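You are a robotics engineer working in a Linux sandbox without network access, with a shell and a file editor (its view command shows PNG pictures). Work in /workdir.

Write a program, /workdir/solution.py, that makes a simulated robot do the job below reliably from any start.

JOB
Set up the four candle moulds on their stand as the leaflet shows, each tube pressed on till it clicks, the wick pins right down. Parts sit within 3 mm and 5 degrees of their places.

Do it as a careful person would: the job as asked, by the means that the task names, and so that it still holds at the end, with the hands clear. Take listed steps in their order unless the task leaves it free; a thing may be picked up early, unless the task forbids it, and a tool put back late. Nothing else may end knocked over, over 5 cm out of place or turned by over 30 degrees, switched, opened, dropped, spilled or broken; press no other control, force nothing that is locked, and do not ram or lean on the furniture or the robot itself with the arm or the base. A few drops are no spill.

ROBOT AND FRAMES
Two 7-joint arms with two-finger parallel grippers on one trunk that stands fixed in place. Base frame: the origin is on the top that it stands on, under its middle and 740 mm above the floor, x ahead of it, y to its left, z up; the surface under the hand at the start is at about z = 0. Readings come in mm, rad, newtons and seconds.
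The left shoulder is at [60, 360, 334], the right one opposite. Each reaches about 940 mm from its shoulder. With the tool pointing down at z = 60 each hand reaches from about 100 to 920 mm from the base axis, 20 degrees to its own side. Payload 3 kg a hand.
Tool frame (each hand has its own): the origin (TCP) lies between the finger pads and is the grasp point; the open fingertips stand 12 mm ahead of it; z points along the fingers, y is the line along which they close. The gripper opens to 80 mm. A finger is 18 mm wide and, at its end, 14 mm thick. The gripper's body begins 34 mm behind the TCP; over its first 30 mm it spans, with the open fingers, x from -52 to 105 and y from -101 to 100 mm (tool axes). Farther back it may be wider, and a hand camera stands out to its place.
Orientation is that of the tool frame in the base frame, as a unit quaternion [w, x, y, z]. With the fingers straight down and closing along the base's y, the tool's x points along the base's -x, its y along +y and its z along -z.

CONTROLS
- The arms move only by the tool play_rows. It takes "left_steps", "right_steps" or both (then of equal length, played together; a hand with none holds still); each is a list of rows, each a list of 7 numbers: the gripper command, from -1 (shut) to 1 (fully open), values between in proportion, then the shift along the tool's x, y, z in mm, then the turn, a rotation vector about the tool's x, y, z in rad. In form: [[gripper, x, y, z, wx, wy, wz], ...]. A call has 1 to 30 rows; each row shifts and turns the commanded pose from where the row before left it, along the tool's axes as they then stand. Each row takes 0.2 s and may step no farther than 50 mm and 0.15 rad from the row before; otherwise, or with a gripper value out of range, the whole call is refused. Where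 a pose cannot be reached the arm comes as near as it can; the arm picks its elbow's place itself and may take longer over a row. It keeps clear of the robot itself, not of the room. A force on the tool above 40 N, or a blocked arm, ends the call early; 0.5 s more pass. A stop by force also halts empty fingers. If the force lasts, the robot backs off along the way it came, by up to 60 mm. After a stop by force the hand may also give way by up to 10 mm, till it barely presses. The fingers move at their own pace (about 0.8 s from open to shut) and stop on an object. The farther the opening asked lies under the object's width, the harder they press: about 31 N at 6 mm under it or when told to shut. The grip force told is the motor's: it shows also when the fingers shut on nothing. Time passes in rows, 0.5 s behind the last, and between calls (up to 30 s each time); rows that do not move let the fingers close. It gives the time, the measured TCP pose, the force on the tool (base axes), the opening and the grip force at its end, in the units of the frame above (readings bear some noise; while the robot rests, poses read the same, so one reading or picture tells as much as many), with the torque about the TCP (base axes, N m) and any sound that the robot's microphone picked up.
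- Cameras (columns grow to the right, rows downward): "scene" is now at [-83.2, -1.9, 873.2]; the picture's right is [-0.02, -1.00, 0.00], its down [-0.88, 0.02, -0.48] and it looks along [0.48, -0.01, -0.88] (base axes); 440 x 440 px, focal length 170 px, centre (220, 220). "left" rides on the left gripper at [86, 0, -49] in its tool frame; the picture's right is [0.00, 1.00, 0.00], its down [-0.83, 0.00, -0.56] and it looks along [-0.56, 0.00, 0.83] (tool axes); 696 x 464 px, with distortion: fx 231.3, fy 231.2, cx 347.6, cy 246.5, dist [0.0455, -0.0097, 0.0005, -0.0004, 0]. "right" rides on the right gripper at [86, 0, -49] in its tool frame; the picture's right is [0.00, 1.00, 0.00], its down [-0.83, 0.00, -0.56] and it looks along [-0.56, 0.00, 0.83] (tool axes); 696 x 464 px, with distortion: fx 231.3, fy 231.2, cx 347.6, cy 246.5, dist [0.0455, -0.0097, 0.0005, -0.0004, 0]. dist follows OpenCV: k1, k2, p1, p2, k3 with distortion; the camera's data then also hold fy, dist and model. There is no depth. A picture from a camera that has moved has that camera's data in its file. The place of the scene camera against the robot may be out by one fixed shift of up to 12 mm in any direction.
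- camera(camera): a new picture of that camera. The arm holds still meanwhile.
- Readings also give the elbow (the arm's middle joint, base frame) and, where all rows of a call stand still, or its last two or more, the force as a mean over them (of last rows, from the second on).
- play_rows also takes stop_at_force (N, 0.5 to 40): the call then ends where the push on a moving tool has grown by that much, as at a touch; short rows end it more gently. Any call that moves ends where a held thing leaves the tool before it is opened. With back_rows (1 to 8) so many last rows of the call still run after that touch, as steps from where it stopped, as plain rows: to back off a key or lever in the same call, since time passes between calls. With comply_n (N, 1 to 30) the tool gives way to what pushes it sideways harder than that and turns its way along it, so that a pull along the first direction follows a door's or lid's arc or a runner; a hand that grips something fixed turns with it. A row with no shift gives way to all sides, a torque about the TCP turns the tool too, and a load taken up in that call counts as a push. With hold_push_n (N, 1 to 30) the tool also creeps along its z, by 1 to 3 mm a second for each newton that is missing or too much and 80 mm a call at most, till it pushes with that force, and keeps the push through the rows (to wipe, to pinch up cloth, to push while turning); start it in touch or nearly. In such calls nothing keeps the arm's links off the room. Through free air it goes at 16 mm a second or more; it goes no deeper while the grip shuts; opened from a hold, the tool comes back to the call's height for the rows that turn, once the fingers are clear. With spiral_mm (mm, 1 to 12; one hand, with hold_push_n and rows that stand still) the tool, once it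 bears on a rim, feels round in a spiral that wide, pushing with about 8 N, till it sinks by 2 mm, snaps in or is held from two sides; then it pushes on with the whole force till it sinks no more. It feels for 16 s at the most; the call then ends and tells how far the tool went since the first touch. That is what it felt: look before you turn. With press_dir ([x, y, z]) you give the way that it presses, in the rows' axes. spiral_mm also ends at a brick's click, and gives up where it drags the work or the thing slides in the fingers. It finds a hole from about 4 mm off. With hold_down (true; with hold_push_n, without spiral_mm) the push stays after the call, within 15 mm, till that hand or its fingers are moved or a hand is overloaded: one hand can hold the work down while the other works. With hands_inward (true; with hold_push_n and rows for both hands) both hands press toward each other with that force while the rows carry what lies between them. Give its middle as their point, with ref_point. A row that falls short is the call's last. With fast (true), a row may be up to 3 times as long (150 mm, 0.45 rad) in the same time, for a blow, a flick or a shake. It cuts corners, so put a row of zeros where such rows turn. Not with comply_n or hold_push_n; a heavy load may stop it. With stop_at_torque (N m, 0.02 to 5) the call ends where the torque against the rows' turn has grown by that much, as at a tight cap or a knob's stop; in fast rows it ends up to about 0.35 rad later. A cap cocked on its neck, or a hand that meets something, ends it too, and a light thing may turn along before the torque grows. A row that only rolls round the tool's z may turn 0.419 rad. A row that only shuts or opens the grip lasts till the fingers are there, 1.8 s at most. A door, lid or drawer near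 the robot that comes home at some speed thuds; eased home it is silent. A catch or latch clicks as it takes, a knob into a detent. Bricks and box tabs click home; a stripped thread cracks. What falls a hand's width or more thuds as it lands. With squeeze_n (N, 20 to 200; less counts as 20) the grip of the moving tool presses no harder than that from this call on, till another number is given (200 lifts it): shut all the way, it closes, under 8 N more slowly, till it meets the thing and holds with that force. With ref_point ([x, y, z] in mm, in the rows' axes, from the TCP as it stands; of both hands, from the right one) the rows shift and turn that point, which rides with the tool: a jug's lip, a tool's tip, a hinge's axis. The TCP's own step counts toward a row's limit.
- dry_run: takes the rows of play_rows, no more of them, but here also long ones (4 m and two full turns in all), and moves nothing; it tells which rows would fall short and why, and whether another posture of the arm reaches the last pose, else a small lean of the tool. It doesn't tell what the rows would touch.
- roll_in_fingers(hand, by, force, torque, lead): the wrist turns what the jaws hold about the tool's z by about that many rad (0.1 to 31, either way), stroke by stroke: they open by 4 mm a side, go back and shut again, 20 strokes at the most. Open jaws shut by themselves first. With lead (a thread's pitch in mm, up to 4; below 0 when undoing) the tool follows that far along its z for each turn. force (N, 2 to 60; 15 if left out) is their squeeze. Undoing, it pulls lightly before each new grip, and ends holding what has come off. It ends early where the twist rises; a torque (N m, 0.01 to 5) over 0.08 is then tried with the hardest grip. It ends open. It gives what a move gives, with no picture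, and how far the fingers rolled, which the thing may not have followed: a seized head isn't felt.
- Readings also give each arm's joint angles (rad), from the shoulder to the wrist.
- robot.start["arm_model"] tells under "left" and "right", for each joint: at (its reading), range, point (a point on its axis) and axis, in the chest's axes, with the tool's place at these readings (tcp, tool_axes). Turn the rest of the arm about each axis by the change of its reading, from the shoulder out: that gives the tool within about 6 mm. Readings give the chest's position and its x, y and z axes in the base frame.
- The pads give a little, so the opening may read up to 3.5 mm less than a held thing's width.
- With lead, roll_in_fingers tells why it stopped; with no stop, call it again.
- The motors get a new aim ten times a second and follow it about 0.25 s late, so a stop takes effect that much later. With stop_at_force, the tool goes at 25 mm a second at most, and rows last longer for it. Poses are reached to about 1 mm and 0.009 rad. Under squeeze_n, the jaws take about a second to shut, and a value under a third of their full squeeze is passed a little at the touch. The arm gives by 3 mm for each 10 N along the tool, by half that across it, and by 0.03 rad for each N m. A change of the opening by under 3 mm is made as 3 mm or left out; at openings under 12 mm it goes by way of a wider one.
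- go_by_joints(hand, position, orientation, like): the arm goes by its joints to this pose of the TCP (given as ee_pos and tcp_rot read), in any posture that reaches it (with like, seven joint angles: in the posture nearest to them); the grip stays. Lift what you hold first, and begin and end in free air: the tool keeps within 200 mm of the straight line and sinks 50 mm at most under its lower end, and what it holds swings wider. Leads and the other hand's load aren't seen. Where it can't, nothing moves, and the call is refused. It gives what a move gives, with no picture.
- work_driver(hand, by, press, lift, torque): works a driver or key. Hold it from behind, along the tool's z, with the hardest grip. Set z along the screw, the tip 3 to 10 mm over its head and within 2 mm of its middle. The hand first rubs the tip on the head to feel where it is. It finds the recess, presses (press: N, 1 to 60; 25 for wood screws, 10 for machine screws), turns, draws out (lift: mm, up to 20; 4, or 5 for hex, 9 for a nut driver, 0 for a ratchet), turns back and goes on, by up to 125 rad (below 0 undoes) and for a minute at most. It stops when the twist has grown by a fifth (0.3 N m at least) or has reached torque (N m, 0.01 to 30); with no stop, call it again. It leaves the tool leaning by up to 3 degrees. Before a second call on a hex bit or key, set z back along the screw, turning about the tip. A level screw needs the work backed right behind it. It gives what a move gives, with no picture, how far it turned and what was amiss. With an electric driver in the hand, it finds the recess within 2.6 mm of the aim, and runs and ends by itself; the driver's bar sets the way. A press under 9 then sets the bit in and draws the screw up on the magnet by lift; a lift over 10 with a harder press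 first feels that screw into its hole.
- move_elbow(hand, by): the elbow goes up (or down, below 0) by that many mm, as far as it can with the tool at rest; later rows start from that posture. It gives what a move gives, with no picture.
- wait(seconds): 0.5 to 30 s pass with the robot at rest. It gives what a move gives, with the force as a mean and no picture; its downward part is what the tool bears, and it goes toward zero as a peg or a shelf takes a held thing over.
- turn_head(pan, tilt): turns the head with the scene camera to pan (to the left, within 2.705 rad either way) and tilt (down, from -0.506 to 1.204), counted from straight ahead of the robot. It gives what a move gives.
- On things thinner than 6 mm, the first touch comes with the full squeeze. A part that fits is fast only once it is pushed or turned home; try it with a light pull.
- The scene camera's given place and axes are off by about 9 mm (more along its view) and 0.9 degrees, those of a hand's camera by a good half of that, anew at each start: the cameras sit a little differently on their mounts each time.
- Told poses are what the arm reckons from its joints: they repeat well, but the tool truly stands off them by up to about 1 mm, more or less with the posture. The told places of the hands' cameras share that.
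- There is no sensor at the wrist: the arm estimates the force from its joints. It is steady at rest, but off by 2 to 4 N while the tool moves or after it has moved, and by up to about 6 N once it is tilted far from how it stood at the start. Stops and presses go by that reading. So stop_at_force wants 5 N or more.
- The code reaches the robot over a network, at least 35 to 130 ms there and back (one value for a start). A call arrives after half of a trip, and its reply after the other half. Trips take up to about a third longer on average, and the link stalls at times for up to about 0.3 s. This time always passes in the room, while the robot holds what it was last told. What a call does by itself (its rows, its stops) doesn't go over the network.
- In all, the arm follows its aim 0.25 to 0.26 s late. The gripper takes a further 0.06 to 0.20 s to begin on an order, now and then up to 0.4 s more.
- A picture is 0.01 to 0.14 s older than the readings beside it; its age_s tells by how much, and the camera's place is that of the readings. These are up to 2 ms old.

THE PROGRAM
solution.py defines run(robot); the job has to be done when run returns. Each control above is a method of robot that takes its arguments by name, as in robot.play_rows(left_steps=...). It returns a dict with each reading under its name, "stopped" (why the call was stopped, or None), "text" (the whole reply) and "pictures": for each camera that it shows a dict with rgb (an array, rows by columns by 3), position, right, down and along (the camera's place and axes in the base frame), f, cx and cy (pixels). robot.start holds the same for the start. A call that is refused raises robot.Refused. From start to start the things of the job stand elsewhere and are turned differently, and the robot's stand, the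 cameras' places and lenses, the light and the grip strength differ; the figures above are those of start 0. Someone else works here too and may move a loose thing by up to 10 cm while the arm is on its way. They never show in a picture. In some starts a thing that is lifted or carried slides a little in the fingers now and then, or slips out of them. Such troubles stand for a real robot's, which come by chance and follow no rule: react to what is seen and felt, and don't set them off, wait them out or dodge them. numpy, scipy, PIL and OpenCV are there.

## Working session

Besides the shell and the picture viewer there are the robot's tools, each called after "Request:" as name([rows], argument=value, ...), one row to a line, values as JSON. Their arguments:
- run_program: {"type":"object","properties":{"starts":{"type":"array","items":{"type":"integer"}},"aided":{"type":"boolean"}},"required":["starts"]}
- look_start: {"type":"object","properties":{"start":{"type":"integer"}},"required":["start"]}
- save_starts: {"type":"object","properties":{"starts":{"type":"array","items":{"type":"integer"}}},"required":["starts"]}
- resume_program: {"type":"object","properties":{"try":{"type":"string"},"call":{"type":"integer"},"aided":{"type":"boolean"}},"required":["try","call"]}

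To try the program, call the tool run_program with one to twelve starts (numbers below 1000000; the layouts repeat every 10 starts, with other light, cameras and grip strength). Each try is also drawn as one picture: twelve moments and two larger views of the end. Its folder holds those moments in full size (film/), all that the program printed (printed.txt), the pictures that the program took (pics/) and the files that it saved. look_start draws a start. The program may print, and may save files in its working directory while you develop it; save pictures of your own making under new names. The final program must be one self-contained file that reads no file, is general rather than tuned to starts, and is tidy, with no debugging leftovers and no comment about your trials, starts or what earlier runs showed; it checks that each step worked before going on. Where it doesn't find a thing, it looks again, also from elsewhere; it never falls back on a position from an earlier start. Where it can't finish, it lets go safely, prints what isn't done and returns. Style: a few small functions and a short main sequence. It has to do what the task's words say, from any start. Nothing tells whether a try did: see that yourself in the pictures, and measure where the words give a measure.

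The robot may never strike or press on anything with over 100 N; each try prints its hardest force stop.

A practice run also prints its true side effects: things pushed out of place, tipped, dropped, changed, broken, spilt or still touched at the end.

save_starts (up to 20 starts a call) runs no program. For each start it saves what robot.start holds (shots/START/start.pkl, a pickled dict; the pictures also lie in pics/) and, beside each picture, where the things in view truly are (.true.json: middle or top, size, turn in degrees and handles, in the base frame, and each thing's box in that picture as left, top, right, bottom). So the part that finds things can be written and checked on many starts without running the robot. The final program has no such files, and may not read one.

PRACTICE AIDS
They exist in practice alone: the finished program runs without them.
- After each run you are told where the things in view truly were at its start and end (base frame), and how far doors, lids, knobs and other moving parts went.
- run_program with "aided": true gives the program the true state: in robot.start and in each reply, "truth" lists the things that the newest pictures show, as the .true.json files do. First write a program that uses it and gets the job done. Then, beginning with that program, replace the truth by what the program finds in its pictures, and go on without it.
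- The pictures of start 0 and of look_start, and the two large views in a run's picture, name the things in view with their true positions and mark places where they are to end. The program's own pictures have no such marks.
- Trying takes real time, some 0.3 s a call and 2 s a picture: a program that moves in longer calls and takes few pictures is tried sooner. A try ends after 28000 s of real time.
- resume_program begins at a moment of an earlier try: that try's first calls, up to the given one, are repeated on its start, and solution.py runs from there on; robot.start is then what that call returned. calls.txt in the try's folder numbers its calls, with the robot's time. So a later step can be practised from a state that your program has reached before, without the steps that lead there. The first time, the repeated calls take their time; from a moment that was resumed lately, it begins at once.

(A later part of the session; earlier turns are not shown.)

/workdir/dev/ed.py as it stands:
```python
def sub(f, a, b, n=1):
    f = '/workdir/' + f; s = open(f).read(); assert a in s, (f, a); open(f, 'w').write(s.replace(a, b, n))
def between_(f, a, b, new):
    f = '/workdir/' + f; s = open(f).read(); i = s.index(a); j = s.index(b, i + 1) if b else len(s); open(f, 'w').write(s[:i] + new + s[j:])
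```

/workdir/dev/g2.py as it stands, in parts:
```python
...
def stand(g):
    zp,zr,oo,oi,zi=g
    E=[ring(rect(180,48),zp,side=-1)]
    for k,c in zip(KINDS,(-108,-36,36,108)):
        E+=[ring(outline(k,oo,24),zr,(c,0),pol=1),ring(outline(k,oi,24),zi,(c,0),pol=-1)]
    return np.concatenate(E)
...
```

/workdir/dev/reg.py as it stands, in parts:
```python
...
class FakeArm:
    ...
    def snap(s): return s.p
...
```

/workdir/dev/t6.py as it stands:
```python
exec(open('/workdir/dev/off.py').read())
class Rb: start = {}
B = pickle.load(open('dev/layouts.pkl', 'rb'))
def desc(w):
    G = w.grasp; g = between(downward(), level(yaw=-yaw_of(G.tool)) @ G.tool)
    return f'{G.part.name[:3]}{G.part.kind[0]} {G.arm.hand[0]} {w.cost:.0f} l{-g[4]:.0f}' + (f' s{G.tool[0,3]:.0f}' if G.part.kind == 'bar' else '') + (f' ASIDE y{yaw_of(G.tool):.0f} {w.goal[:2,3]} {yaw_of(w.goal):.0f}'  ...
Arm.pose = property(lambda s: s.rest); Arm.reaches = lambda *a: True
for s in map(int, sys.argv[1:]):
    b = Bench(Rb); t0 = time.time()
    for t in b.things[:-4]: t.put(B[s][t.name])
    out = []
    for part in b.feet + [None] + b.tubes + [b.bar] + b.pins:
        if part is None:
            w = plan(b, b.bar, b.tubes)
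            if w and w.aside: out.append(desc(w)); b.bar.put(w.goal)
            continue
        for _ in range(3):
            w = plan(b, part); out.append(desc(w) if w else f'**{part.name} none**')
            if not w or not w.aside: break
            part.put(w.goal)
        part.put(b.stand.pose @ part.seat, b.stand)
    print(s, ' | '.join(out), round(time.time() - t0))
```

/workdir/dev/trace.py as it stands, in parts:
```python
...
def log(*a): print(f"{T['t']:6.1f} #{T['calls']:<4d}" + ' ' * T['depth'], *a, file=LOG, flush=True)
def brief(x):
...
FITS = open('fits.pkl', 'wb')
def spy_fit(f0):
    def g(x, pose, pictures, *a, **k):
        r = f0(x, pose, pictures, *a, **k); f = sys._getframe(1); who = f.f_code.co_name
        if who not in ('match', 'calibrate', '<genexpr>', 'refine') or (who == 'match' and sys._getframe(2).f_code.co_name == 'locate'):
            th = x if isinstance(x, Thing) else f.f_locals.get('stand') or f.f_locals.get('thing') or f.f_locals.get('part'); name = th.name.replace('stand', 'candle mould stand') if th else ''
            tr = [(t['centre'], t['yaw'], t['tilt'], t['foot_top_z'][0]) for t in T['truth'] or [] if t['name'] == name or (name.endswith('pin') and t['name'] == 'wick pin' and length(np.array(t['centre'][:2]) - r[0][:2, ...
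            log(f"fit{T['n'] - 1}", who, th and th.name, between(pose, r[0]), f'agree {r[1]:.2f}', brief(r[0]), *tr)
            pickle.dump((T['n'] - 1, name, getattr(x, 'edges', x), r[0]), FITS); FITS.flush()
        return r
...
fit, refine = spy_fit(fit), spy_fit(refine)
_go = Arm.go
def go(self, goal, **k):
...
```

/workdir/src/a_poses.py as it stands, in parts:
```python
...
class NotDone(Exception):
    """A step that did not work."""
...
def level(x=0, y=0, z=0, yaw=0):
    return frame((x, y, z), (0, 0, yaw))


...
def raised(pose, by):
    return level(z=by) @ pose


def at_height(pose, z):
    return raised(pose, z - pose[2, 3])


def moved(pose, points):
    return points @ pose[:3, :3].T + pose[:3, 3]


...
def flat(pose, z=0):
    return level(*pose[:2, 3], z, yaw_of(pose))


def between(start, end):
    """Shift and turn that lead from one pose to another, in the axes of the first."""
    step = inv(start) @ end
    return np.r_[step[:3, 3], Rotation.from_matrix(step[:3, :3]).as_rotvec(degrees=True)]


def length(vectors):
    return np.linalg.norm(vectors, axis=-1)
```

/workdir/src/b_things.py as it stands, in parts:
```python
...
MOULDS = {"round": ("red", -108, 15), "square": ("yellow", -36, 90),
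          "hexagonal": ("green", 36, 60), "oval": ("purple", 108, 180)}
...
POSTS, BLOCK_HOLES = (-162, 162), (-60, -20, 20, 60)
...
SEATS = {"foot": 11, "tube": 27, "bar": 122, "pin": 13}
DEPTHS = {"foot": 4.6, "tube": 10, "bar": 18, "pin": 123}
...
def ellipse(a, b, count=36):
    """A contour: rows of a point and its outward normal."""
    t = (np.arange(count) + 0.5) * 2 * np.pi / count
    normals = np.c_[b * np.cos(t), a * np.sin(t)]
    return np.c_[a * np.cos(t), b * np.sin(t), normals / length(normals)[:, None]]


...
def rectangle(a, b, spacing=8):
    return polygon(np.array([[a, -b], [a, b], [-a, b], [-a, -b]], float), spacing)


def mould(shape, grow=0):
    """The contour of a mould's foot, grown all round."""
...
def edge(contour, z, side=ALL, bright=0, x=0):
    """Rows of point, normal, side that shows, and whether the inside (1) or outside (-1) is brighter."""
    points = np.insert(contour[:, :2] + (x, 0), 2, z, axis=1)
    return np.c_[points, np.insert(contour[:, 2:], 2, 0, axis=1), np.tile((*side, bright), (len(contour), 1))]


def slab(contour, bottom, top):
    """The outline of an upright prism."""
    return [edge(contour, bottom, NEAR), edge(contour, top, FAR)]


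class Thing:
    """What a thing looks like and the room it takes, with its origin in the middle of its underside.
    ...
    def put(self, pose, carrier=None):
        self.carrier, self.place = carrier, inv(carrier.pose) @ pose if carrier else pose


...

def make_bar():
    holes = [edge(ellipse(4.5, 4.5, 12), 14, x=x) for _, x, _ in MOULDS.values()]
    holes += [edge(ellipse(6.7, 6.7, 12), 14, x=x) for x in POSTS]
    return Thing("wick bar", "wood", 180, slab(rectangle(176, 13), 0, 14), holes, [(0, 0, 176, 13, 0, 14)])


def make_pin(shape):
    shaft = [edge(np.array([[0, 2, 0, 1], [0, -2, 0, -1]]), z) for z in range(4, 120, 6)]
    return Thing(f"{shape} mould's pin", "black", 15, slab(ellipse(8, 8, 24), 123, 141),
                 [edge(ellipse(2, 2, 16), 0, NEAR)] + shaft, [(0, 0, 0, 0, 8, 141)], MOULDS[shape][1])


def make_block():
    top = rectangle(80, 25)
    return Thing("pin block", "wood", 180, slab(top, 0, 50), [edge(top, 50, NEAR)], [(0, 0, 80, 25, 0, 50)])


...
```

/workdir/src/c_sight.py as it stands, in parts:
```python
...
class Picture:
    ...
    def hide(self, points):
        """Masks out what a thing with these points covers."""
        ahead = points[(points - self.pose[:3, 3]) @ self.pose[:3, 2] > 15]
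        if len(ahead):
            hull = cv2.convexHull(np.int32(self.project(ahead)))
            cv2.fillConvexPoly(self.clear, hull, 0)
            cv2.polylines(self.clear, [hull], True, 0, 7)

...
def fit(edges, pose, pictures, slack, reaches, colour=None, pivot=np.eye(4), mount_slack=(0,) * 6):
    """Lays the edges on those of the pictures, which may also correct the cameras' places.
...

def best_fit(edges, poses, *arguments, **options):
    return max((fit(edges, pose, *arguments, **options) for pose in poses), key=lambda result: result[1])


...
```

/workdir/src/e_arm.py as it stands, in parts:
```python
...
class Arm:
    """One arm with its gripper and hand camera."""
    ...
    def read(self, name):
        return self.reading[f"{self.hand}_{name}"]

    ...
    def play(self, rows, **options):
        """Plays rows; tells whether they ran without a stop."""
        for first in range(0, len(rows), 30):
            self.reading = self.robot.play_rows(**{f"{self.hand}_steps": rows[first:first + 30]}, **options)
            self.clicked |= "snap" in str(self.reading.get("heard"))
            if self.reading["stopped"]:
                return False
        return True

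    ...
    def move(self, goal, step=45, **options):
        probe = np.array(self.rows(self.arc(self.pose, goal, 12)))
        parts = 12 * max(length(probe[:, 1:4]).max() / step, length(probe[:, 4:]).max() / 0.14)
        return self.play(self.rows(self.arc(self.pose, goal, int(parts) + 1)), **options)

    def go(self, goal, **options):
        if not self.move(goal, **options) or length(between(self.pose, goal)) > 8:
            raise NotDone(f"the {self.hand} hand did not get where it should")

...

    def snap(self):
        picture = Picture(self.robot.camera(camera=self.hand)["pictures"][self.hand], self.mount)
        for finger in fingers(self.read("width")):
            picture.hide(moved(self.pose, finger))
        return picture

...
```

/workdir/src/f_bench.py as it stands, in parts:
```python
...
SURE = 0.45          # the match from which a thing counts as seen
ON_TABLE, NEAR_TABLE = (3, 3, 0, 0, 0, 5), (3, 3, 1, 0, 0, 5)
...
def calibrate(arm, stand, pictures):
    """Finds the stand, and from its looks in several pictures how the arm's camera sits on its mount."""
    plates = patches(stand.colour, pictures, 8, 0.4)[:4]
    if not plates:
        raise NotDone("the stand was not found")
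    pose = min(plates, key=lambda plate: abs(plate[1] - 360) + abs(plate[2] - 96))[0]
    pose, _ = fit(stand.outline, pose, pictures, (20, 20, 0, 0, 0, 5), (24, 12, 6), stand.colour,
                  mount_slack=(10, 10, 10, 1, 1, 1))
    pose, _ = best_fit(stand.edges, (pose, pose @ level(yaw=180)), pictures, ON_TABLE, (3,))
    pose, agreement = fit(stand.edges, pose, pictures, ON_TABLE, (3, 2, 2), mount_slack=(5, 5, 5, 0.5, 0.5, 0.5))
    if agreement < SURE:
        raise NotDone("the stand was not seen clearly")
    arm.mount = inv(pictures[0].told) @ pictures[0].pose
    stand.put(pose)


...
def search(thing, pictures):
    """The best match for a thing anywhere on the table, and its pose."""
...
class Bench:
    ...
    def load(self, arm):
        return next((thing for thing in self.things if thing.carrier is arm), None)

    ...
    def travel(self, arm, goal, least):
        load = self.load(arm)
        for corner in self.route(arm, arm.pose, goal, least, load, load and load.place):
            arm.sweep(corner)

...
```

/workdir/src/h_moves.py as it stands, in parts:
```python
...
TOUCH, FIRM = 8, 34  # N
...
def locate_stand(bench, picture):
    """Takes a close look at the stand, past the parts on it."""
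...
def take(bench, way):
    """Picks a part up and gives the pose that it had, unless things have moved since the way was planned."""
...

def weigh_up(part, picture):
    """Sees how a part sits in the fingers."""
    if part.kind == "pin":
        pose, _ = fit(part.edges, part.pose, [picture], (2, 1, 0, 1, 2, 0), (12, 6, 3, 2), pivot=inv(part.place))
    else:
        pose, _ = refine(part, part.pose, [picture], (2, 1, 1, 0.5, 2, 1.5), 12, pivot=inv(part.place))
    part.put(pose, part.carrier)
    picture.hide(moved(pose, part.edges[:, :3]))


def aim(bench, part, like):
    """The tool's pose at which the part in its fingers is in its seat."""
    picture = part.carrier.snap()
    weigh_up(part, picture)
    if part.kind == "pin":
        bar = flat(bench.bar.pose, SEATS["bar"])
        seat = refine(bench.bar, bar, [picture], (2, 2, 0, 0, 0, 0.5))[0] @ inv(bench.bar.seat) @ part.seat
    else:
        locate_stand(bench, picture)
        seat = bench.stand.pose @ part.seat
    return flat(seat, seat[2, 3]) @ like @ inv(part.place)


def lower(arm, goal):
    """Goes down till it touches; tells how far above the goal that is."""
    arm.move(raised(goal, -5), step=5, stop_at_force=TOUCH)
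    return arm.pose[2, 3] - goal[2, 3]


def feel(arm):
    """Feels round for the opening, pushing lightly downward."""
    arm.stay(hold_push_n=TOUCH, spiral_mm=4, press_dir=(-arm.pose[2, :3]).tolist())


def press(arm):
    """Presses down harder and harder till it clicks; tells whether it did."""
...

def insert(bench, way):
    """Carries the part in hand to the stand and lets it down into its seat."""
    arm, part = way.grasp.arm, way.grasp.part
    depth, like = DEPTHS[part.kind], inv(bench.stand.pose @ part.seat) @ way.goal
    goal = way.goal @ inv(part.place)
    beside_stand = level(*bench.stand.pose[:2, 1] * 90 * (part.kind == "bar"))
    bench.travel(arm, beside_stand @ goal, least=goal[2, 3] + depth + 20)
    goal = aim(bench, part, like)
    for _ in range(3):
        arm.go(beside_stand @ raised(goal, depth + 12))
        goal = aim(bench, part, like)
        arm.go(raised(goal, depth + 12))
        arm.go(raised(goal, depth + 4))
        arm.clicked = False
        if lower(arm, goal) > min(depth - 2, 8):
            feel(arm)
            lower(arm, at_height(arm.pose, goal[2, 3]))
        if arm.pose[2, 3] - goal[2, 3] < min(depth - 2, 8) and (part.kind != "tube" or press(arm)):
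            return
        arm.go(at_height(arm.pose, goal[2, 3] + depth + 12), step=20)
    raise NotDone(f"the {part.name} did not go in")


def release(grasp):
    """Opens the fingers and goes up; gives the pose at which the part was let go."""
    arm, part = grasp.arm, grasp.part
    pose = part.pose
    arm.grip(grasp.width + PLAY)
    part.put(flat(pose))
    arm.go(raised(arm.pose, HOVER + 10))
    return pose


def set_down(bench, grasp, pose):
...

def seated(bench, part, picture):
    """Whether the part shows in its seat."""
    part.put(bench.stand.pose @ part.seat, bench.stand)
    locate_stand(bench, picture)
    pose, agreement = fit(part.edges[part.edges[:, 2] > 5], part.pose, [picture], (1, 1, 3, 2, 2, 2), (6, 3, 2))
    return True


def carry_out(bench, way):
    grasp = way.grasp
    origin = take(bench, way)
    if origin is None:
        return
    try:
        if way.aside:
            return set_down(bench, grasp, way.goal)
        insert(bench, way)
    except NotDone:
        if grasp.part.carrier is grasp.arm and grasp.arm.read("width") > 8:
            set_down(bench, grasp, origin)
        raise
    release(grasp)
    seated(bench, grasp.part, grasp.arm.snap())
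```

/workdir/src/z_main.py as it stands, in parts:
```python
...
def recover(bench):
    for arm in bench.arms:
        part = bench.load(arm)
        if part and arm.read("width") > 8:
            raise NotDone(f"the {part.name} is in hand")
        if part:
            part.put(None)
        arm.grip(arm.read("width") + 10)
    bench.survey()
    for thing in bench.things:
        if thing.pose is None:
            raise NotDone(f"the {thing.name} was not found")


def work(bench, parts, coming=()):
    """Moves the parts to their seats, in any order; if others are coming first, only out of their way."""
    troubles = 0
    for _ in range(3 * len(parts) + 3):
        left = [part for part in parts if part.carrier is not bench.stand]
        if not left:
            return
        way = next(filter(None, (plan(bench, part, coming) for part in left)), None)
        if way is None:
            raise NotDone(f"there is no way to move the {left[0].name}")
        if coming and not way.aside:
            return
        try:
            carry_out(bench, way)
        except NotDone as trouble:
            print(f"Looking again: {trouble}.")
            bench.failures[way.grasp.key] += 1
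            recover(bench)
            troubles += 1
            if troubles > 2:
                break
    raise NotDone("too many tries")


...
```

```bash
cd /workdir; python - <<'E'
exec(open('/workdir/dev/ed.py').read())
between_('src/c_sight.py', "def best_fit", None, '''def best(fits):
    return max(fits, key=lambda result: result[1])


def refine(thing, pose, pictures, slack, reach=6, **options):
    """Fits a thing roughly by its colour, then exactly by all its edges; a bar's holes are sought along it."""
    pose, _ = fit(thing.outline, pose, pictures, slack, (reach, reach / 2), thing.colour, **options)
    if thing.kind == "bar":
        crosswise = thing.edges[abs(thing.edges[:, 3]) > 0.5]
        pose, _ = best(fit(crosswise, pose @ level(x), pictures, (1, 0, 0, 0, 0, 0), (4, 2)) for x in range(-10, 11, 2))
    return fit(thing.edges, pose, pictures, slack, (3, 2, 2), **options)


''')
sub('src/f_bench.py', "best_fit(stand.edges, (pose, pose @ level(yaw=180)), pictures, ON_TABLE, (3,))", "best(fit(stand.edges, pose @ level(yaw=turn), pictures, ON_TABLE, (3,)) for turn in (0, 180))")
between_('src/b_things.py', "def make_bar", "def make_block", '''def make_bar():
    bores = [(x, 2.3) for _, x, _ in MOULDS.values()] + [(x, 4.4) for x in POSTS]
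    holes = [edge(ellipse(radius + wider, radius + wider, 12), z, x=x)
             for x, radius in bores for wider, z in ((0, 12.4), (2.2, 14))]
    return Thing("wick bar", "wood", 180, slab(rectangle(176, 13), 0, 14), holes, [(0, 0, 176, 13, 0, 14)])


def make_pin(shape):
    shaft = [edge(np.array([[0, 2, 0, 1], [0, -2, 0, -1]]), z) for z in range(4, 120, 6)]
    return Thing(f"{shape} mould's pin", "black", 180, slab(ellipse(8, 8, 36), 123, 141),
                 [edge(ellipse(2, 2, 16), 0, (0.3, 1))] + shaft, [(0, 0, 0, 0, 8, 141)], MOULDS[shape][1])


''')
between_('src/h_moves.py', "def weigh_up", "def lower", '''def weigh_up(part, picture):
    """Sees how a part sits in the fingers, in which it may have slid or tipped."""
    tool, poses = inv(part.place), [raised(part.pose, slide) for slide in (0, -4, -8, 4)]
    if part.kind == "pin":
        tip, rest = part.edges[part.edges[:, 2] == 0], part.edges[part.edges[:, 2] > 0]
        pose, _ = best(fit(rest, pose, [picture], (0.2, 1, 3, 1, 0, 0), (5, 3, 2), pivot=tool) for pose in poses)
        pose, _ = fit(tip, pose, [picture], (0, 0, 0, 0, 10, 0), (14, 5, 2), pivot=tool)
    else:
        pose, _ = best(refine(part, pose, [picture], (2, 1, 1, 0.5, 2, 1.5), 12, pivot=tool) for pose in poses)
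    part.put(pose, part.carrier)
    picture.hide(moved(pose, part.edges[:, :3]))


def aim(bench, part, like):
    """The tool's pose at which the part in its fingers is in its seat."""
    picture = part.carrier.snap()
    weigh_up(part, picture)
    if part.kind == "pin":
        bar, _ = fit(bench.bar.edges, flat(bench.bar.pose, SEATS["bar"]), [picture], (1, 2, 0, 0, 0, 0.5), (4, 3, 2))
        seat = bar @ inv(bench.bar.seat) @ part.seat
    else:
        locate_stand(bench, picture)
        seat = bench.stand.pose @ part.seat
    return flat(seat, seat[2, 3]) @ like @ inv(part.place)


''')
E
python dev/reg.py '016_*' '014_start[12]' 015_start2 | grep  "aim\|bar"
```

```text
('aim bar', 'high') 3 err med 1.9 max 3.0 015_start2:055 | 2nd min -1.48 016_start7:058 med -0.79 max -0.66 016_start1:068
('aim bar', 'low') 3 err med 1.7 max 3.9 015_start2:056 | 2nd min -1.77 015_start2:056 med -0.66 max -0.62 016_start1:069
('aim foot', 'high') 26 err med 1.8 max 2.6 016_start2:012 | 2nd min -1.44 016_start7:025 med 0.23 max 1.15 015_start2:030
('aim foot', 'low') 26 err med 1.4 max 2.9 016_start4:031 | 2nd min -0.89 014_start1:013 med 0.32 max 1.29 016_start7:021
('aim pin', 'high') 7 err med 3.3 max 6.2 016_start1:081 | 2nd min -1.69 016_start1:081 med -0.19 max 0.94 016_start7:073
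('aim pin', 'low') 11 err med 3.1 max 6.5 016_start1:080 | 2nd min -8.09 016_start7:074 med -0.23 max 0.47 016_start1:080
('aim tube', 'high') 17 err med 1.0 max 1.6 015_start2:050 | 2nd min -0.89 014_start2:040 med 0.00 max 0.94 014_start1:040
('aim tube', 'low') 16 err med 0.6 max 3.0 016_start7:044 | 2nd min -1.48 015_start2:046 med 0.34 max 1.12 016_start1:053
('bar', 'high') 10 err med 0.8 max 1.1 016_start4:040 | 2nd min 0.85 016_start4:037 med 0.86 max 0.93 
('bar', 'low') 6 err med 1.3 max 2.7 016_start1:067 | 2nd min 0.70 016_start1:067 med 0.91 max 0.95 
```

```bash
cd /workdir; python - <<'E'
exec(open('/workdir/dev/ed.py').read())
between_('src/h_moves.py', "def aim", "def lower", '''def seat_of(bench, part, picture):
    """The part's seat as a close picture shows it; a pin's is found by the holes of the bar."""
    if part.kind == "pin":
        bar, _ = fit(bench.bar.edges, flat(bench.bar.pose, SEATS["bar"]), [picture], (1, 2, 0, 0, 0, 0.5), (4, 3, 2))
        seat = bar @ inv(bench.bar.seat) @ part.seat
    else:
        locate_stand(bench, picture)
        seat = bench.stand.pose @ part.seat
    return flat(seat, seat[2, 3])


def aim(bench, part, like):
    """The tool's pose at which the part in its fingers is in its seat."""
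    picture = part.carrier.snap()
    weigh_up(part, picture)
    return seat_of(bench, part, picture) @ like @ inv(part.place)


''')
between_('src/h_moves.py', "def insert", "def release", '''def insert(bench, way):
    """Carries the part in hand to the stand and lets it down into its seat."""
    arm, part = way.grasp.arm, way.grasp.part
    depth, like = DEPTHS[part.kind], inv(bench.stand.pose @ part.seat) @ way.goal
    nearly, goal = min(depth - 2, 6), way.goal @ inv(part.place)
    # A bar would hide the stand, and a pin's tip shows best against the plain wood between two holes.
    aside = {"bar": (0, 90, 0), "pin": (-36 * np.sign(part.seat[0, 3]), 0, 0)}.get(part.kind, (0, 0, 0))
    lookout = level(*bench.stand.pose[:3, :3] @ aside)
    bench.travel(arm, lookout @ goal, least=goal[2, 3] + depth + 22)
    for _ in range(4):
        goal = aim(bench, part, like)
        arm.go(lookout @ raised(goal, depth + 12))
        goal = aim(bench, part, like)
        arm.go(raised(goal, depth + 12))
        arm.clicked = False
        if lower(arm, goal) > nearly and part.kind != "pin":
            feel(arm)
            lower(arm, at_height(arm.pose, goal[2, 3]))
        if arm.pose[2, 3] - goal[2, 3] < nearly and (part.kind != "tube" or press(arm)):
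            return
        arm.go(at_height(arm.pose, goal[2, 3] + depth + 22), step=20)
        arm.go(lookout @ arm.pose)
    raise NotDone(f"the {part.name} did not go in")


''')
between_('src/h_moves.py', "def seated", None, '''def seated(bench, part, picture):
    """Whether the part shows in its seat."""
    seat = seat_of(bench, part, picture)
    edges = part.outline if part.kind == "pin" else part.edges[part.edges[:, 2] > 5]
    slack = (0.5, 0.5, 3, 0, 0, 0) if part.kind == "pin" else (1, 1, 3, 1, 1, 2)
    pose, agreement = fit(edges, seat, [picture], slack, (6, 3, 2))
    return agreement > SURE and length(moved(pose, edges[:, :3]) - moved(seat, edges[:, :3])).max() < 4


def carry_out(bench, way):
    grasp, part = way.grasp, way.grasp.part
    origin = take(bench, way)
    if origin is None:
        return
    try:
        if way.aside:
            return set_down(bench, grasp, way.goal)
        insert(bench, way)
    except NotDone:
        if part.carrier is grasp.arm and grasp.arm.holding():
            set_down(bench, grasp, origin)
        raise
    release(grasp)
    part.put(bench.stand.pose @ part.seat, bench.stand)
    seated(bench, part, grasp.arm.snap())


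''')
sub('src/h_moves.py', "    arm.move(raised(goal, -5), step=5, stop_at_force=TOUCH)\n", "    arm.move(raised(goal, -7), step=5, stop_at_force=TOUCH)\n")
sub('src/e_arm.py', '''            if self.reading["stopped"]:
''', '''            if "left the tool" in str(self.reading["stopped"]):
                raise NotDone(f"a part slipped out of the {self.hand} hand")
            if self.reading["stopped"]:
''')
sub('src/e_arm.py', '''    def snap(self):''', '''    def holding(self):
        self.reading = self.robot.wait(seconds=1)
        return self.opening == 0 and self.read("width") > 8

    def snap(self):''')
sub('src/z_main.py', 'if part and arm.read("width") > 8:', 'if part and arm.holding():')
sub('src/z_main.py', "if troubles > 2:", "if troubles > 3:")
sub('src/z_main.py', '''        if part:
            part.put(None)
''', '''        if part:
            print("LOST", part.name, part.pose[:3, 3].round())
            part.put(None)
''')
sub('dev/trace.py', "who not in ('match', 'calibrate', '<genexpr>', 'refine')", "who not in ('match', 'calibrate', '<genexpr>', 'refine', 'weigh_up')")
sub('dev/trace.py', "_go = Arm.go", """_weigh = weigh_up
def weigh_up(part, picture):
    q = part.pose; _weigh(part, picture); r = part.pose
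    tr = [(t['centre'][:2], t['foot_top_z'][0], t['yaw'], t['tilt']) for t in T['truth'] or [] if t['name'] == part.name or (part.kind == 'pin' and t['name'] == 'wick pin' and length(np.array(t['centre'][:2]) - r[:2, 3]) < 20)]
    log(f"fit{T['n'] - 1} weigh", between(q, r), brief(r), *tr); pickle.dump((T['n'] - 1, part.name, part.edges, r), FITS); FITS.flush()
_go = Arm.go""")
sub('dev/trace.py', "th = x if isinstance(x, Thing) else f.f_locals.get('stand')", "th = x if isinstance(x, Thing) else (T['bench'].bar if who == 'seat_of' else None) or f.f_locals.get('stand')")
E
./mk.sh dev/trace.py; python dev/t6.py 9
```

```text
1103 solution.py
9 rouf r 26 l10 | squf r 26 l20 | hexf l 21 l-10 | ovaf r 70 l-0 ASIDE y-0 [360. 280.] -135 | ovaf l 47 l20 | rout l 29 l-20 | squt l 21 l-10 | hext l 18 l-0 | ovat r 52 l-30 | wicb l 34 l-0 s80 | roup l 27 l-0 | squp l 25 l-0 | hexp l 25 l-0 | ovap l 24 l-0 9
```

Request:
run_program(starts=[0,2,3,5,6,7,8,9], aided=true)

```text
start 0: the program ran to its end; ended at 654 s after 554 calls; force stops 0; side effects: none; picture: runs/017_start0/film.png
truly, at the start (base frame, mm): candle mould stand middle [322.0, 34.0, 70.0], turned -88.0 degrees; round foot middle [466.0, 178.0, 13.0], turned -63.0 degrees; square foot middle [297.0, 291.0, 13.0], turned -84.0 degrees; hexagonal foot middle [345.0, 366.0, 13.0], turned -77.0 degrees; oval foot middle [412.0, 369.0, 13.0], turned -86.0 degrees; wick bar middle [203.0, 129.0, 7.0], turned -95.0 degrees; wick pin middle [564.0, 365.0, 77.0], turned -122.0 degrees; wick pin middle [543.0, 331.0, 77.0], turned -122.0 degrees; wick pin middle [522.0, 296.0, 77.0], turned -122.0 degrees; wick pin middle [501.0, 262.0, 77.0], turned -122.0 degrees; round tube middle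 [192.0, -282.0, 40.0], turned -105.0 degrees; square tube middle [365.0, -338.0, 40.0], turned -111.0 degrees; hexagonal tube middle [227.0, -177.0, 40.0], turned -87.0 degrees; oval tube middle [246.0, -287.0, 40.0], turned -84.0 degrees; leaflet middle [552.0, -106.0, 133.0], turned -89.0 degrees; pin block middle [531.0, 313.0, 25.0], turned -122.0 degrees
truly, at the end (base frame, mm): candle mould stand middle [322.0, 34.0, 70.0], turned -88.0 degrees; square foot middle [321.0, 69.0, 24.0], turned 92.0 degrees; hexagonal foot middle [324.0, -3.0, 24.0], turned -148.0 degrees; oval foot middle [327.0, -74.0, 24.0], turned -87.0 degrees; wick bar middle [322.0, 34.0, 129.0], turned -88.0 degrees; wick pin middle [326.0, -74.0, 84.0], turned -61.0 degrees; wick pin middle [324.0, -3.0, 83.0], turned -87.0 degrees; round tube middle [317.0, 141.0, 67.0], turned -165.0 degrees; square tube middle [321.0, 69.0, 67.0], turned 2.0 degrees; hexagonal tube middle [324.0, -3.0, 67.0], turned -148.0 degrees; oval tube middle [327.0, -74.0, 67.0], turned 92.0 degrees; pin block middle [531.0, 313.0, 25.0], turned -121.0 degrees; square candle middle [660.0, -510.0, 41.0], turned -70.0 degrees; hexagonal candle middle [660.0, -430.0, 41.0], turned -90.0 degrees

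start 2: the program ran to its end; ended at 720 s after 580 calls; force stops 0; side effects: none; picture: runs/017_start2/film.png
truly, at the start (base frame, mm): candle mould stand middle [307.0, 25.0, 70.0], turned -87.0 degrees; round foot middle [351.0, 264.0, 13.0], turned -104.0 degrees; hexagonal foot middle [347.0, 364.0, 13.0], turned -76.0 degrees; wick pin middle [477.0, 359.0, 77.0], turned -103.0 degrees; wick pin middle [468.0, 320.0, 77.0], turned -103.0 degrees; wick pin middle [459.0, 281.0, 77.0], turned -103.0 degrees; wick pin middle [450.0, 242.0, 77.0], turned -103.0 degrees; round tube middle [207.0, -250.0, 40.0], turned -121.0 degrees; square tube middle [368.0, -354.0, 40.0], turned -84.0 degrees; hexagonal tube middle [296.0, -221.0, 40.0], turned -96.0 degrees; oval tube middle [372.0, -269.0, 40.0], turned -61.0 degrees; leaflet middle [584.0, -72.0, 133.0], turned -76.0 degrees; pin block middle [463.0, 300.0, 25.0], turned -103.0 degrees
truly, at the end (base frame, mm): candle mould stand middle [307.0, 25.0, 70.0], turned -87.0 degrees; hexagonal foot middle [309.0, -11.0, 24.0], turned -147.0 degrees; oval foot middle [313.0, -83.0, 24.0], turned -86.0 degrees; wick bar middle [307.0, 25.0, 129.0], turned -87.0 degrees; wick pin middle [313.0, -82.0, 84.0], turned -86.0 degrees; wick pin middle [308.0, -10.0, 84.0], turned -86.0 degrees; hexagonal tube middle [309.0, -11.0, 67.0], turned -27.0 degrees; oval tube middle [313.0, -83.0, 67.0], turned 93.0 degrees; pin block middle [462.0, 300.0, 25.0], turned -103.0 degrees; square candle middle [660.0, -510.0, 41.0], turned -70.0 degrees; hexagonal candle middle [660.0, -430.0, 41.0], turned -90.0 degrees
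Looking again: a part slipped out of the right hand.
LOST wick bar [154.  41. 118.]

start 3: the program ran to its end; ended at 649 s after 524 calls; force stops 0; side effects: none; picture: runs/017_start3/film.png
truly, at the start (base frame, mm): candle mould stand middle [295.0, 4.0, 70.0], turned -84.0 degrees; round foot middle [367.0, 261.0, 13.0], turned -105.0 degrees; square foot middle [231.0, 233.0, 13.0], turned -66.0 degrees; hexagonal foot middle [368.0, 382.0, 13.0], turned -125.0 degrees; oval foot middle [267.0, 342.0, 13.0], turned -117.0 degrees; wick bar middle [168.0, -20.0, 7.0], turned -80.0 degrees; wick pin middle [461.0, 369.0, 77.0], turned -55.0 degrees; wick pin middle [483.0, 336.0, 77.0], turned -55.0 degrees; wick pin middle [506.0, 303.0, 77.0], turned -55.0 degrees; wick pin middle [529.0, 270.0, 77.0], turned -55.0 degrees; round tube middle [226.0, -276.0, 40.0], turned -111.0 degrees; square tube middle [348.0, -346.0, 40.0], turned -98.0 degrees; hexagonal tube middle [309.0, -253.0, 40.0], turned -91.0 degrees; oval tube middle [378.0, -249.0, 40.0], turned -95.0 degrees; leaflet middle [578.0, -11.0, 133.0], turned -108.0 degrees; pin block middle [495.0, 318.0, 25.0], turned -55.0 degrees
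truly, at the end (base frame, mm): candle mould stand middle [295.0, 4.0, 70.0], turned -84.0 degrees; round foot middle [284.0, 112.0, 24.0], turned -123.0 degrees; square foot middle [292.0, 40.0, 24.0], turned -84.0 degrees; hexagonal foot middle [298.0, -32.0, 24.0], turned 156.0 degrees; oval foot middle [305.0, -104.0, 24.0], turned 96.0 degrees; wick bar middle [296.0, 4.0, 129.0], turned -84.0 degrees; wick pin middle [305.0, -103.0, 84.0], turned -85.0 degrees; wick pin middle [298.0, -32.0, 83.0], turned -84.0 degrees; round tube middle [284.0, 112.0, 67.0], turned -149.0 degrees; square tube middle [292.0, 40.0, 67.0], turned 6.0 degrees; hexagonal tube middle [298.0, -32.0, 67.0], turned -144.0 degrees; oval tube middle [305.0, -104.0, 67.0], turned -83.0 degrees; pin block middle [495.0, 318.0, 25.0], turned -55.0 degrees; square candle middle [660.0, -510.0, 41.0], turned -70.0 degrees; hexagonal candle middle [660.0, -430.0, 41.0], turned -90.0 degrees

start 5: the program ran to its end; ended at 943 s after 719 calls; force stops 1, the hardest at 40 N; side effects: none; picture: runs/017_start5/film.png
truly, at the start (base frame, mm): candle mould stand middle [265.0, 39.0, 70.0], turned -94.0 degrees; round foot middle [311.0, 288.0, 13.0], turned -92.0 degrees; square foot middle [222.0, 287.0, 13.0], turned -72.0 degrees; hexagonal foot middle [314.0, 397.0, 13.0], turned -74.0 degrees; wick bar middle [141.0, 56.0, 7.0], turned -97.0 degrees; wick pin middle [451.0, 377.0, 77.0], turned -104.0 degrees; wick pin middle [442.0, 339.0, 77.0], turned -104.0 degrees; wick pin middle [432.0, 300.0, 77.0], turned -104.0 degrees; wick pin middle [423.0, 261.0, 77.0], turned -104.0 degrees; round tube middle [296.0, -308.0, 40.0], turned -107.0 degrees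; square tube middle [409.0, -276.0, 40.0], turned -85.0 degrees; hexagonal tube middle [185.0, -210.0, 40.0], turned -123.0 degrees; oval tube middle [335.0, -206.0, 40.0], turned -84.0 degrees; leaflet middle [575.0, -87.0, 133.0], turned -90.0 degrees; pin block middle [436.0, 318.0, 25.0], turned -104.0 degrees
truly, at the end (base frame, mm): candle mould stand middle [265.0, 39.0, 70.0], turned -94.0 degrees; round foot middle [273.0, 146.0, 24.0], turned -96.0 degrees; square foot middle [268.0, 75.0, 24.0], turned -94.0 degrees; hexagonal foot middle [263.0, 3.0, 24.0], turned -154.0 degrees; oval foot middle [259.0, -69.0, 24.0], turned 86.0 degrees; wick bar middle [266.0, 40.0, 129.0], turned -94.0 degrees; wick pin middle [259.0, -67.0, 84.0], turned -94.0 degrees; wick pin middle [264.0, 4.0, 84.0], turned -95.0 degrees; round tube middle [273.0, 146.0, 67.0], turned 174.0 degrees; square tube middle [268.0, 75.0, 67.0], turned -4.0 degrees; hexagonal tube middle [263.0, 3.0, 67.0], turned -34.0 degrees; oval tube middle [259.0, -69.0, 67.0], turned -94.0 degrees; pin block middle [436.0, 318.0, 25.0], turned -104.0 degrees; square candle middle [610.0, -510.0, 41.0], turned -70.0 degrees; hexagonal candle middle [610.0, -430.0, 41.0], turned -90.0 degrees
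Looking again: the left hand did not get where it should.
Looking again: the left hand did not get where it should.

start 6: the program ran to its end; ended at 574 s after 492 calls; force stops 0; side effects: none; picture: runs/017_start6/film.png
truly, at the start (base frame, mm): candle mould stand middle [257.0, 0.0, 70.0], turned -99.0 degrees; round foot middle [301.0, 253.0, 13.0], turned -77.0 degrees; square foot middle [223.0, 276.0, 13.0], turned -112.0 degrees; hexagonal foot middle [318.0, 345.0, 13.0], turned -85.0 degrees; oval foot middle [145.0, 243.0, 13.0], turned -59.0 degrees; wick bar middle [133.0, -51.0, 7.0], turned -94.0 degrees; wick pin middle [405.0, 385.0, 77.0], turned -65.0 degrees; wick pin middle [422.0, 349.0, 77.0], turned -65.0 degrees; wick pin middle [439.0, 313.0, 77.0], turned -65.0 degrees; wick pin middle [456.0, 277.0, 77.0], turned -65.0 degrees; round tube middle [186.0, -297.0, 40.0], turned -102.0 degrees; square tube middle [419.0, -338.0, 40.0], turned -119.0 degrees; hexagonal tube middle [233.0, -252.0, 40.0], turned -81.0 degrees; oval tube middle [406.0, -217.0, 40.0], turned -109.0 degrees; leaflet middle [575.0, -122.0, 133.0], turned -90.0 degrees; pin block middle [430.0, 330.0, 25.0], turned -65.0 degrees
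truly, at the end (base frame, mm): candle mould stand middle [257.0, 0.0, 70.0], turned -99.0 degrees; round foot middle [273.0, 107.0, 24.0], turned -63.0 degrees; square foot middle [262.0, 35.0, 24.0], turned 171.0 degrees; hexagonal foot middle [252.0, -36.0, 24.0], turned -99.0 degrees; oval foot middle [241.0, -107.0, 24.0], turned 81.0 degrees; wick bar middle [257.0, 1.0, 129.0], turned -99.0 degrees; wick pin middle [242.0, -107.0, 84.0], turned -99.0 degrees; wick pin middle [252.0, -35.0, 84.0], turned -98.0 degrees; round tube middle [273.0, 107.0, 67.0], turned -155.0 degrees; square tube middle [262.0, 35.0, 67.0], turned -98.0 degrees; hexagonal tube middle [252.0, -36.0, 67.0], turned -159.0 degrees; oval tube middle [241.0, -107.0, 67.0], turned -99.0 degrees; pin block middle [430.0, 330.0, 25.0], turned -65.0 degrees; square candle middle [610.0, -510.0, 41.0], turned -70.0 degrees; hexagonal candle middle [610.0, -430.0, 41.0], turned -90.0 degrees

start 7: the program ran to its end; ended at 632 s after 496 calls; force stops 0; side effects: none; picture: runs/017_start7/film.png
truly, at the start (base frame, mm): candle mould stand middle [331.0, 21.0, 70.0], turned -94.0 degrees; round foot middle [373.0, 267.0, 13.0], turned -81.0 degrees; square foot middle [299.0, 264.0, 13.0], turned -57.0 degrees; hexagonal foot middle [370.0, 354.0, 13.0], turned -75.0 degrees; oval foot middle [252.0, 395.0, 13.0], turned -96.0 degrees; wick bar middle [213.0, 127.0, 7.0], turned -88.0 degrees; wick pin middle [455.0, 319.0, 77.0], turned -91.0 degrees; wick pin middle [455.0, 279.0, 77.0], turned -91.0 degrees; wick pin middle [454.0, 239.0, 77.0], turned -91.0 degrees; wick pin middle [453.0, 199.0, 77.0], turned -91.0 degrees; round tube middle [226.0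, -329.0, 40.0], turned -97.0 degrees; square tube middle [349.0, -300.0, 40.0], turned -96.0 degrees; hexagonal tube middle [202.0, -243.0, 40.0], turned -116.0 degrees; oval tube middle [329.0, -208.0, 40.0], turned -96.0 degrees; leaflet middle [563.0, -93.0, 133.0], turned -106.0 degrees; pin block middle [453.0, 258.0, 25.0], turned -91.0 degrees
truly, at the end (base frame, mm): candle mould stand middle [331.0, 21.0, 70.0], turned -94.0 degrees; round foot middle [339.0, 129.0, 24.0], turned -1.0 degrees; square foot middle [334.0, 57.0, 24.0], turned -94.0 degrees; hexagonal foot middle [329.0, -15.0, 24.0], turned -154.0 degrees; oval foot middle [324.0, -88.0, 24.0], turned -94.0 degrees; wick bar middle [331.0, 22.0, 129.0], turned -94.0 degrees; wick pin middle [324.0, -86.0, 84.0], turned -94.0 degrees; wick pin middle [329.0, -14.0, 84.0], turned -93.0 degrees; round tube middle [339.0, 129.0, 67.0], turned -151.0 degrees; square tube middle [334.0, 57.0, 67.0], turned -4.0 degrees; hexagonal tube middle [329.0, -15.0, 67.0], turned -94.0 degrees; oval tube middle [324.0, -88.0, 67.0], turned -94.0 degrees; square candle middle [660.0, -510.0, 41.0], turned -70.0 degrees; pin block middle [453.0, 258.0, 25.0], turned -91.0 degrees; hexagonal candle middle [660.0, -430.0, 41.0], turned -90.0 degrees

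start 8: the program ran to its end; ended at 659 s after 533 calls; force stops 0; side effects: none; picture: runs/017_start8/film.png
truly, at the start (base frame, mm): candle mould stand middle [294.0, 51.0, 70.0], turned -92.0 degrees; round foot middle [363.0, 297.0, 13.0], turned -97.0 degrees; square foot middle [283.0, 329.0, 13.0], turned -59.0 degrees; hexagonal foot middle [371.0, 418.0, 13.0], turned -85.0 degrees; oval foot middle [197.0, 369.0, 13.0], turned -102.0 degrees; wick bar middle [170.0, 40.0, 7.0], turned -77.0 degrees; wick pin middle [447.0, 410.0, 77.0], turned -55.0 degrees; wick pin middle [470.0, 378.0, 77.0], turned -55.0 degrees; wick pin middle [493.0, 345.0, 77.0], turned -55.0 degrees; wick pin middle [516.0, 312.0, 77.0], turned -55.0 degrees; round tube middle [236.0, -306.0, 40.0], turned -123.0 degrees; square tube middle [348.0, -299.0, 40.0], turned -69.0 degrees; hexagonal tube middle [196.0, -189.0, 40.0], turned -74.0 degrees; oval tube middle [305.0, -175.0, 40.0], turned -87.0 degrees; leaflet middle [573.0, -22.0, 133.0], turned -108.0 degrees; pin block middle [481.0, 360.0, 25.0], turned -55.0 degrees
truly, at the end (base frame, mm): candle mould stand middle [294.0, 51.0, 70.0], turned -92.0 degrees; round foot middle [298.0, 159.0, 24.0], turned -95.0 degrees; square foot middle [295.0, 87.0, 24.0], turned -92.0 degrees; hexagonal foot middle [292.0, 15.0, 24.0], turned -152.0 degrees; oval foot middle [290.0, -57.0, 24.0], turned 89.0 degrees; wick bar middle [294.0, 51.0, 129.0], turned -92.0 degrees; wick pin middle [290.0, -56.0, 83.0], turned -92.0 degrees; wick pin middle [293.0, 16.0, 83.0], turned -92.0 degrees; round tube middle [298.0, 159.0, 67.0], turned -170.0 degrees; square tube middle [295.0, 87.0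, 67.0], turned -2.0 degrees; hexagonal tube middle [292.0, 15.0, 67.0], turned 28.0 degrees; oval tube middle [290.0, -57.0, 67.0], turned 88.0 degrees; pin block middle [481.0, 360.0, 25.0], turned -55.0 degrees; square candle middle [660.0, -460.0, 41.0], turned -70.0 degrees

start 9: the program ran to its end; ended at 691 s after 559 calls; force stops 0; side effects: none; picture: runs/017_start9/film.png
truly, at the start (base frame, mm): candle mould stand middle [324.0, 18.0, 70.0], turned -80.0 degrees; round foot middle [467.0, 173.0, 13.0], turned -76.0 degrees; square foot middle [175.0, 228.0, 13.0], turned -66.0 degrees; hexagonal foot middle [382.0, 301.0, 13.0], turned -91.0 degrees; oval foot middle [287.0, 252.0, 13.0], turned -104.0 degrees; wick bar middle [158.0, -22.0, 7.0], turned -99.0 degrees; wick pin middle [518.0, 364.0, 77.0], turned -95.0 degrees; wick pin middle [515.0, 324.0, 77.0], turned -95.0 degrees; wick pin middle [511.0, 284.0, 77.0], turned -95.0 degrees; wick pin middle [507.0, 244.0, 77.0], turned -95.0 degrees; round tube middle [238.0, -352.0, 40.0], turned -106.0 degrees; square tube middle [350.0, -314.0, 40.0], turned -54.0 degrees; hexagonal tube middle [249.0, -223.0, 40.0], turned -64.0 degrees; oval tube middle [416.0, -216.0, 40.0], turned -79.0 degrees; leaflet middle [576.0, -138.0, 133.0], turned -95.0 degrees; pin block middle [512.0, 303.0, 25.0], turned -95.0 degrees
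truly, at the end (base frame, mm): candle mould stand middle [324.0, 18.0, 70.0], turned -80.0 degrees; round foot middle [304.0, 125.0, 24.0], turned -102.0 degrees; square foot middle [318.0, 53.0, 24.0], turned -80.0 degrees; hexagonal foot middle [330.0, -18.0, 24.0], turned -140.0 degrees; oval foot middle [342.0, -89.0, 24.0], turned -80.0 degrees; wick bar middle [323.0, 18.0, 129.0], turned -80.0 degrees; wick pin middle [342.0, -88.0, 84.0], turned -80.0 degrees; wick pin middle [329.0, -17.0, 84.0], turned -81.0 degrees; round tube middle [304.0, 125.0, 67.0], turned 165.0 degrees; square tube middle [318.0, 53.0, 67.0], turned 100.0 degrees; hexagonal tube middle [330.0, -18.0, 67.0], turned -20.0 degrees; oval tube middle [342.0, -89.0, 67.0], turned -80.0 degrees; pin block middle [511.0, 303.0, 25.0], turned -95.0 degrees; square candle middle [660.0, -510.0, 41.0], turned -70.0 degrees; hexagonal candle middle [660.0, -430.0, 41.0], turned -90.0 degrees
Looking again: a part slipped out of the left hand.
LOST oval tube [ 394. -210.   29.]
```

```bash
cd /workdir; cat > dev/sum.py <<'E'
import glob, re, sys, pickle, numpy as np
for d in sorted(sum((glob.glob(f'/workdir/runs/{g}') for g in sys.argv[1:]), [])):
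    L = open(d + '/log.txt').read().split('\n'); cur = ''; ev = []
    for l in L:
        m = re.search(r'carry_out +<(\w\w\w)\S* (?:mould.s )?(\w)\w+ (\w).*?( ASIDE)?>', l)
        if m: cur = m[1] + m[2]; ev.append(' ' + cur + m[3].upper() + ('>' if m[4] else ''))
        elif 'since the first touch' in l: ev.append('@')
        elif 'seated => False' in l: ev.append('!S')
        elif 'press => False' in l: ev.append('!P')
        elif 'MOVED' in l: ev.append('m')
        elif 'RAISED' in l: ev.append('#')
        elif (m := re.search(r'lower => (\d\d+)', l)) and 'p' == cur[-1]: ev.append('!' + m[1])
    ag = [float(m[1]) for l in L if (m := re.search(r'(?:locate_stand|seated|match|seat_of) .*agree (\S+)', l))]
    last = {}; pins = {}
    for f in sorted(glob.glob(d + '/p*.pkl')):
        p = pickle.load(open(f, 'rb'))
        for t in p['truth'] or []:
            if t['name'] == 'wick pin':
                for k in [k for k in pins if np.hypot(k[0] - t['centre'][0], k[1] - t['centre'][1]) < 20]: del pins[k]
                pins[tuple(t['centre'][:2])] = t['foot_top_z'][0]
            else: last[t['name']] = t
    msg = ''
    if last:
        s = last['candle mould stand']; c = complex(*s['centre'][:2]); r = np.exp(1j * np.radians(s['yaw'])); worst = 0
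        for sh, x in (('round', -108), ('square', -36), ('hexagonal', 36), ('oval', 108)):
            for k, z in (('foot', 11), ('tube', 27)):
                t = last[f'{sh} {k}']; worst = max(worst, abs(complex(*t['centre'][:2]) - c - r * x))
                if t['foot_top_z'][0] != z or t['tilt'] > 1: msg += f" {sh} {k} z{t['foot_top_z'][0]} t{t['tilt']}"
            zs = [z for k, z in pins.items() if abs(complex(*k) - c - r * x) < 4]
            if zs != [13]: msg += f' {sh} pin {zs}'
        if last['wick bar']['foot_top_z'][0] != 122: msg += ' bar'
        msg = f'worst {worst:.1f}' + msg
    e = L[-2].split()
    print(d.split('/')[-1][4:], ''.join(ev), '|', f'minag {min(ag, default=0):.2f}', msg, 'cpu', e[3][:4] if len(e) > 3 else e, 'elb', e[-1])
E
python dev/sum.py '017_*'; grep -h "GO FAILED\|force on the tool\|leant" runs/017_start5/log.txt | cut -c1-300; grep -h " seated " runs/017*/log.txt | grep agree | sed 's/.*seated //' | awk '{for(i=1;i<=NF;i++) if($i=="agree") print $(i+1), $0}' | sort -n | head -8 | cut -c1-150
```

```text
start0  roufL squfR hexfL ovafL wicbR routL squtR hextL ovatL ovatL ovatL wicbR roupL!S squpL!S hexpL!126!S ovapL!S | minag 0.00 worst 1.5 bar cpu 67.4 elb 460.1
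start2  roufR squfR@ hexfL ovafR ovafL routL squtR hextL ovatR wicbR# wicbL roupR!S squpL!S hexpL!S ovapL!S | minag 0.00 worst 1.2 cpu 73.6 elb 459.0
start3  roufR squfR squfR hexfL ovafR ovafL wicbL routL squtR hextL ovatR@ wicbL@ roupL!S squpL!S hexpL!S ovapL!S | minag 0.00 worst 1.4 bar cpu 64.1 elb 458.0
start5  roufR squfR hexfL ovafL# ovafL# ovafR ovafL wicbR routL squtR hextL ovatL wicbR roupR!S squpL!S hexpL!S ovapL!S | minag 0.00 worst 1.6 cpu 81.0 elb 454.9
start6  roufR squfR hexfR ovafR ovafR wicbR routL squtR hextL ovatR wicbR roupL!S squpL!S hexpL!S ovapL!S | minag 0.00 worst 1.0 cpu 53.9 elb 446.8
start7  roufR squfR squfR hexfL ovafL ovafL routL squtR hextL ovatL wicbR@ roupR!S squpL!S hexpL!S ovapL!S | minag 0.00 worst 1.4 cpu 46.3 elb 515.0
start8  roufRm roufRm roufR squfR hexfL ovafR ovafL routL squtL hextL ovatL wicbR roupL!S squpL!S hexpL!S ovapL!S | minag 0.00 worst 0.7 cpu 50.9 elb 540.1
start9  roufR squfR hexfL ovafR ovafL routL squtL hextL ovatL# ovatR wicbL roupL!S squpL!12!S hexpL!S ovapL!S | minag 0.00 worst 1.4 cpu 52.5 elb 446.9
 227.8 #175   ~ [513.5, 285.9, 186.4] [-2.1, 0.1, 0.5] 39.0 the left wrist leant on something, up to 127 N hardest press of base, trunk or arm so far: 97 N stopped in row 5 (left hand): the force on the tool passed its limit at 40 N 
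 227.8 #175   GO FAILED left [520.  280.  183.9]@-0.0 [ 6.4  5.9  2.8  0.6  0.4 -0.9] [0.154, 0.414, -0.038, 1.892, 0.105, 1.625, 0.093] [-2.1, 0.1, 0.5] []
 229.5 #176   ~ [409.7, -489.4, 401.5] [1.1, -2.7, 0.7] 58.5 the left wrist leant on something, up to 15 N hardest press of base, trunk or arm so far: 97 N
 230.4 #177   ~ [513.5, 286.0, 186.4] [-2.2, 0.3, 0.6] 39.0 the left wrist leant on something, up to 6 N hardest press of base, trunk or arm so far: 97 N
 232.9 #178   ~ [364.2, 402.0, 184.7] [-3.5, 1.0, 0.8] 39.0 the left wrist leant on something, up to 6 N hardest press of base, trunk or arm so far: 97 N
 341.7 #262   ~ [505.2, 281.1, 184.6] [-1.5, 1.3, 0.4] 40.0 the left wrist leant on something, up to 42 N hardest press of base, trunk or arm so far: 97 N stopped in row 5 (left hand): the arm was blocked (hand on something outside)
 341.7 #262   GO FAILED left [520.  280.  183.9]@-15.0 [10.8 -2.8  9.8 -0.2  0.3 -0.1] [0.197, 0.401, 0.0, 1.915, -0.049, 1.616, -0.045] [-1.5, 1.3, 0.4] []
0.00 hexagonal mould's pin [ 0.  0.  0.  0.  0. -0.] agree 0.00 [252.1 -34.8  13. ]@-98.4 ([252.0, -35.0, 84.0], -99.0, 0, 13.0)
0.00 hexagonal mould's pin [ 0.  0.  0.  0.  0. -0.] agree 0.00 [323.9  -2.6  13. ]@-87.6 ([324.0, -2.0, 83.0], -87.0, 1, 13.0)
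0.00 hexagonal mould's pin [ 0. -0.  0.  0.  0.  0.] agree 0.00 [330.3 -14.2  13. ]@-93.8 ([330.0, -14.0, 84.0], -93.0, 0, 13.0)
0.00 hexagonal mould's pin [-0. -0.  0.  0.  0.  0.] agree 0.00 [329.3 -16.6  13. ]@-80.1 ([330.0, -17.0, 84.0], -81.0, 0, 13.0)
0.00 hexagonal mould's pin [0. 0. 0. 0. 0. 0.] agree 0.00 [263.6   3.4  13. ]@-94.1 ([264.0, 4.0, 84.0], -95.0, 0, 13.0)
0.00 hexagonal mould's pin [0. 0. 0. 0. 0. 0.] agree 0.00 [292.2  15.2  13. ]@-91.9 ([293.0, 16.0, 83.0], -92.0, 0, 13.0)
0.00 hexagonal mould's pin [0. 0. 0. 0. 0. 0.] agree 0.00 [299.1 -32.2  13. ]@-84.6 ([298.0, -32.0, 83.0], -84.0, 1, 13.0)
0.00 oval mould's pin [ 0. -0.  0.  0.  0. -0.] agree 0.00 [289.5 -56.5  13. ]@-91.9 ([290.0, -56.0, 83.0], -92.0, 0, 13.0)
```

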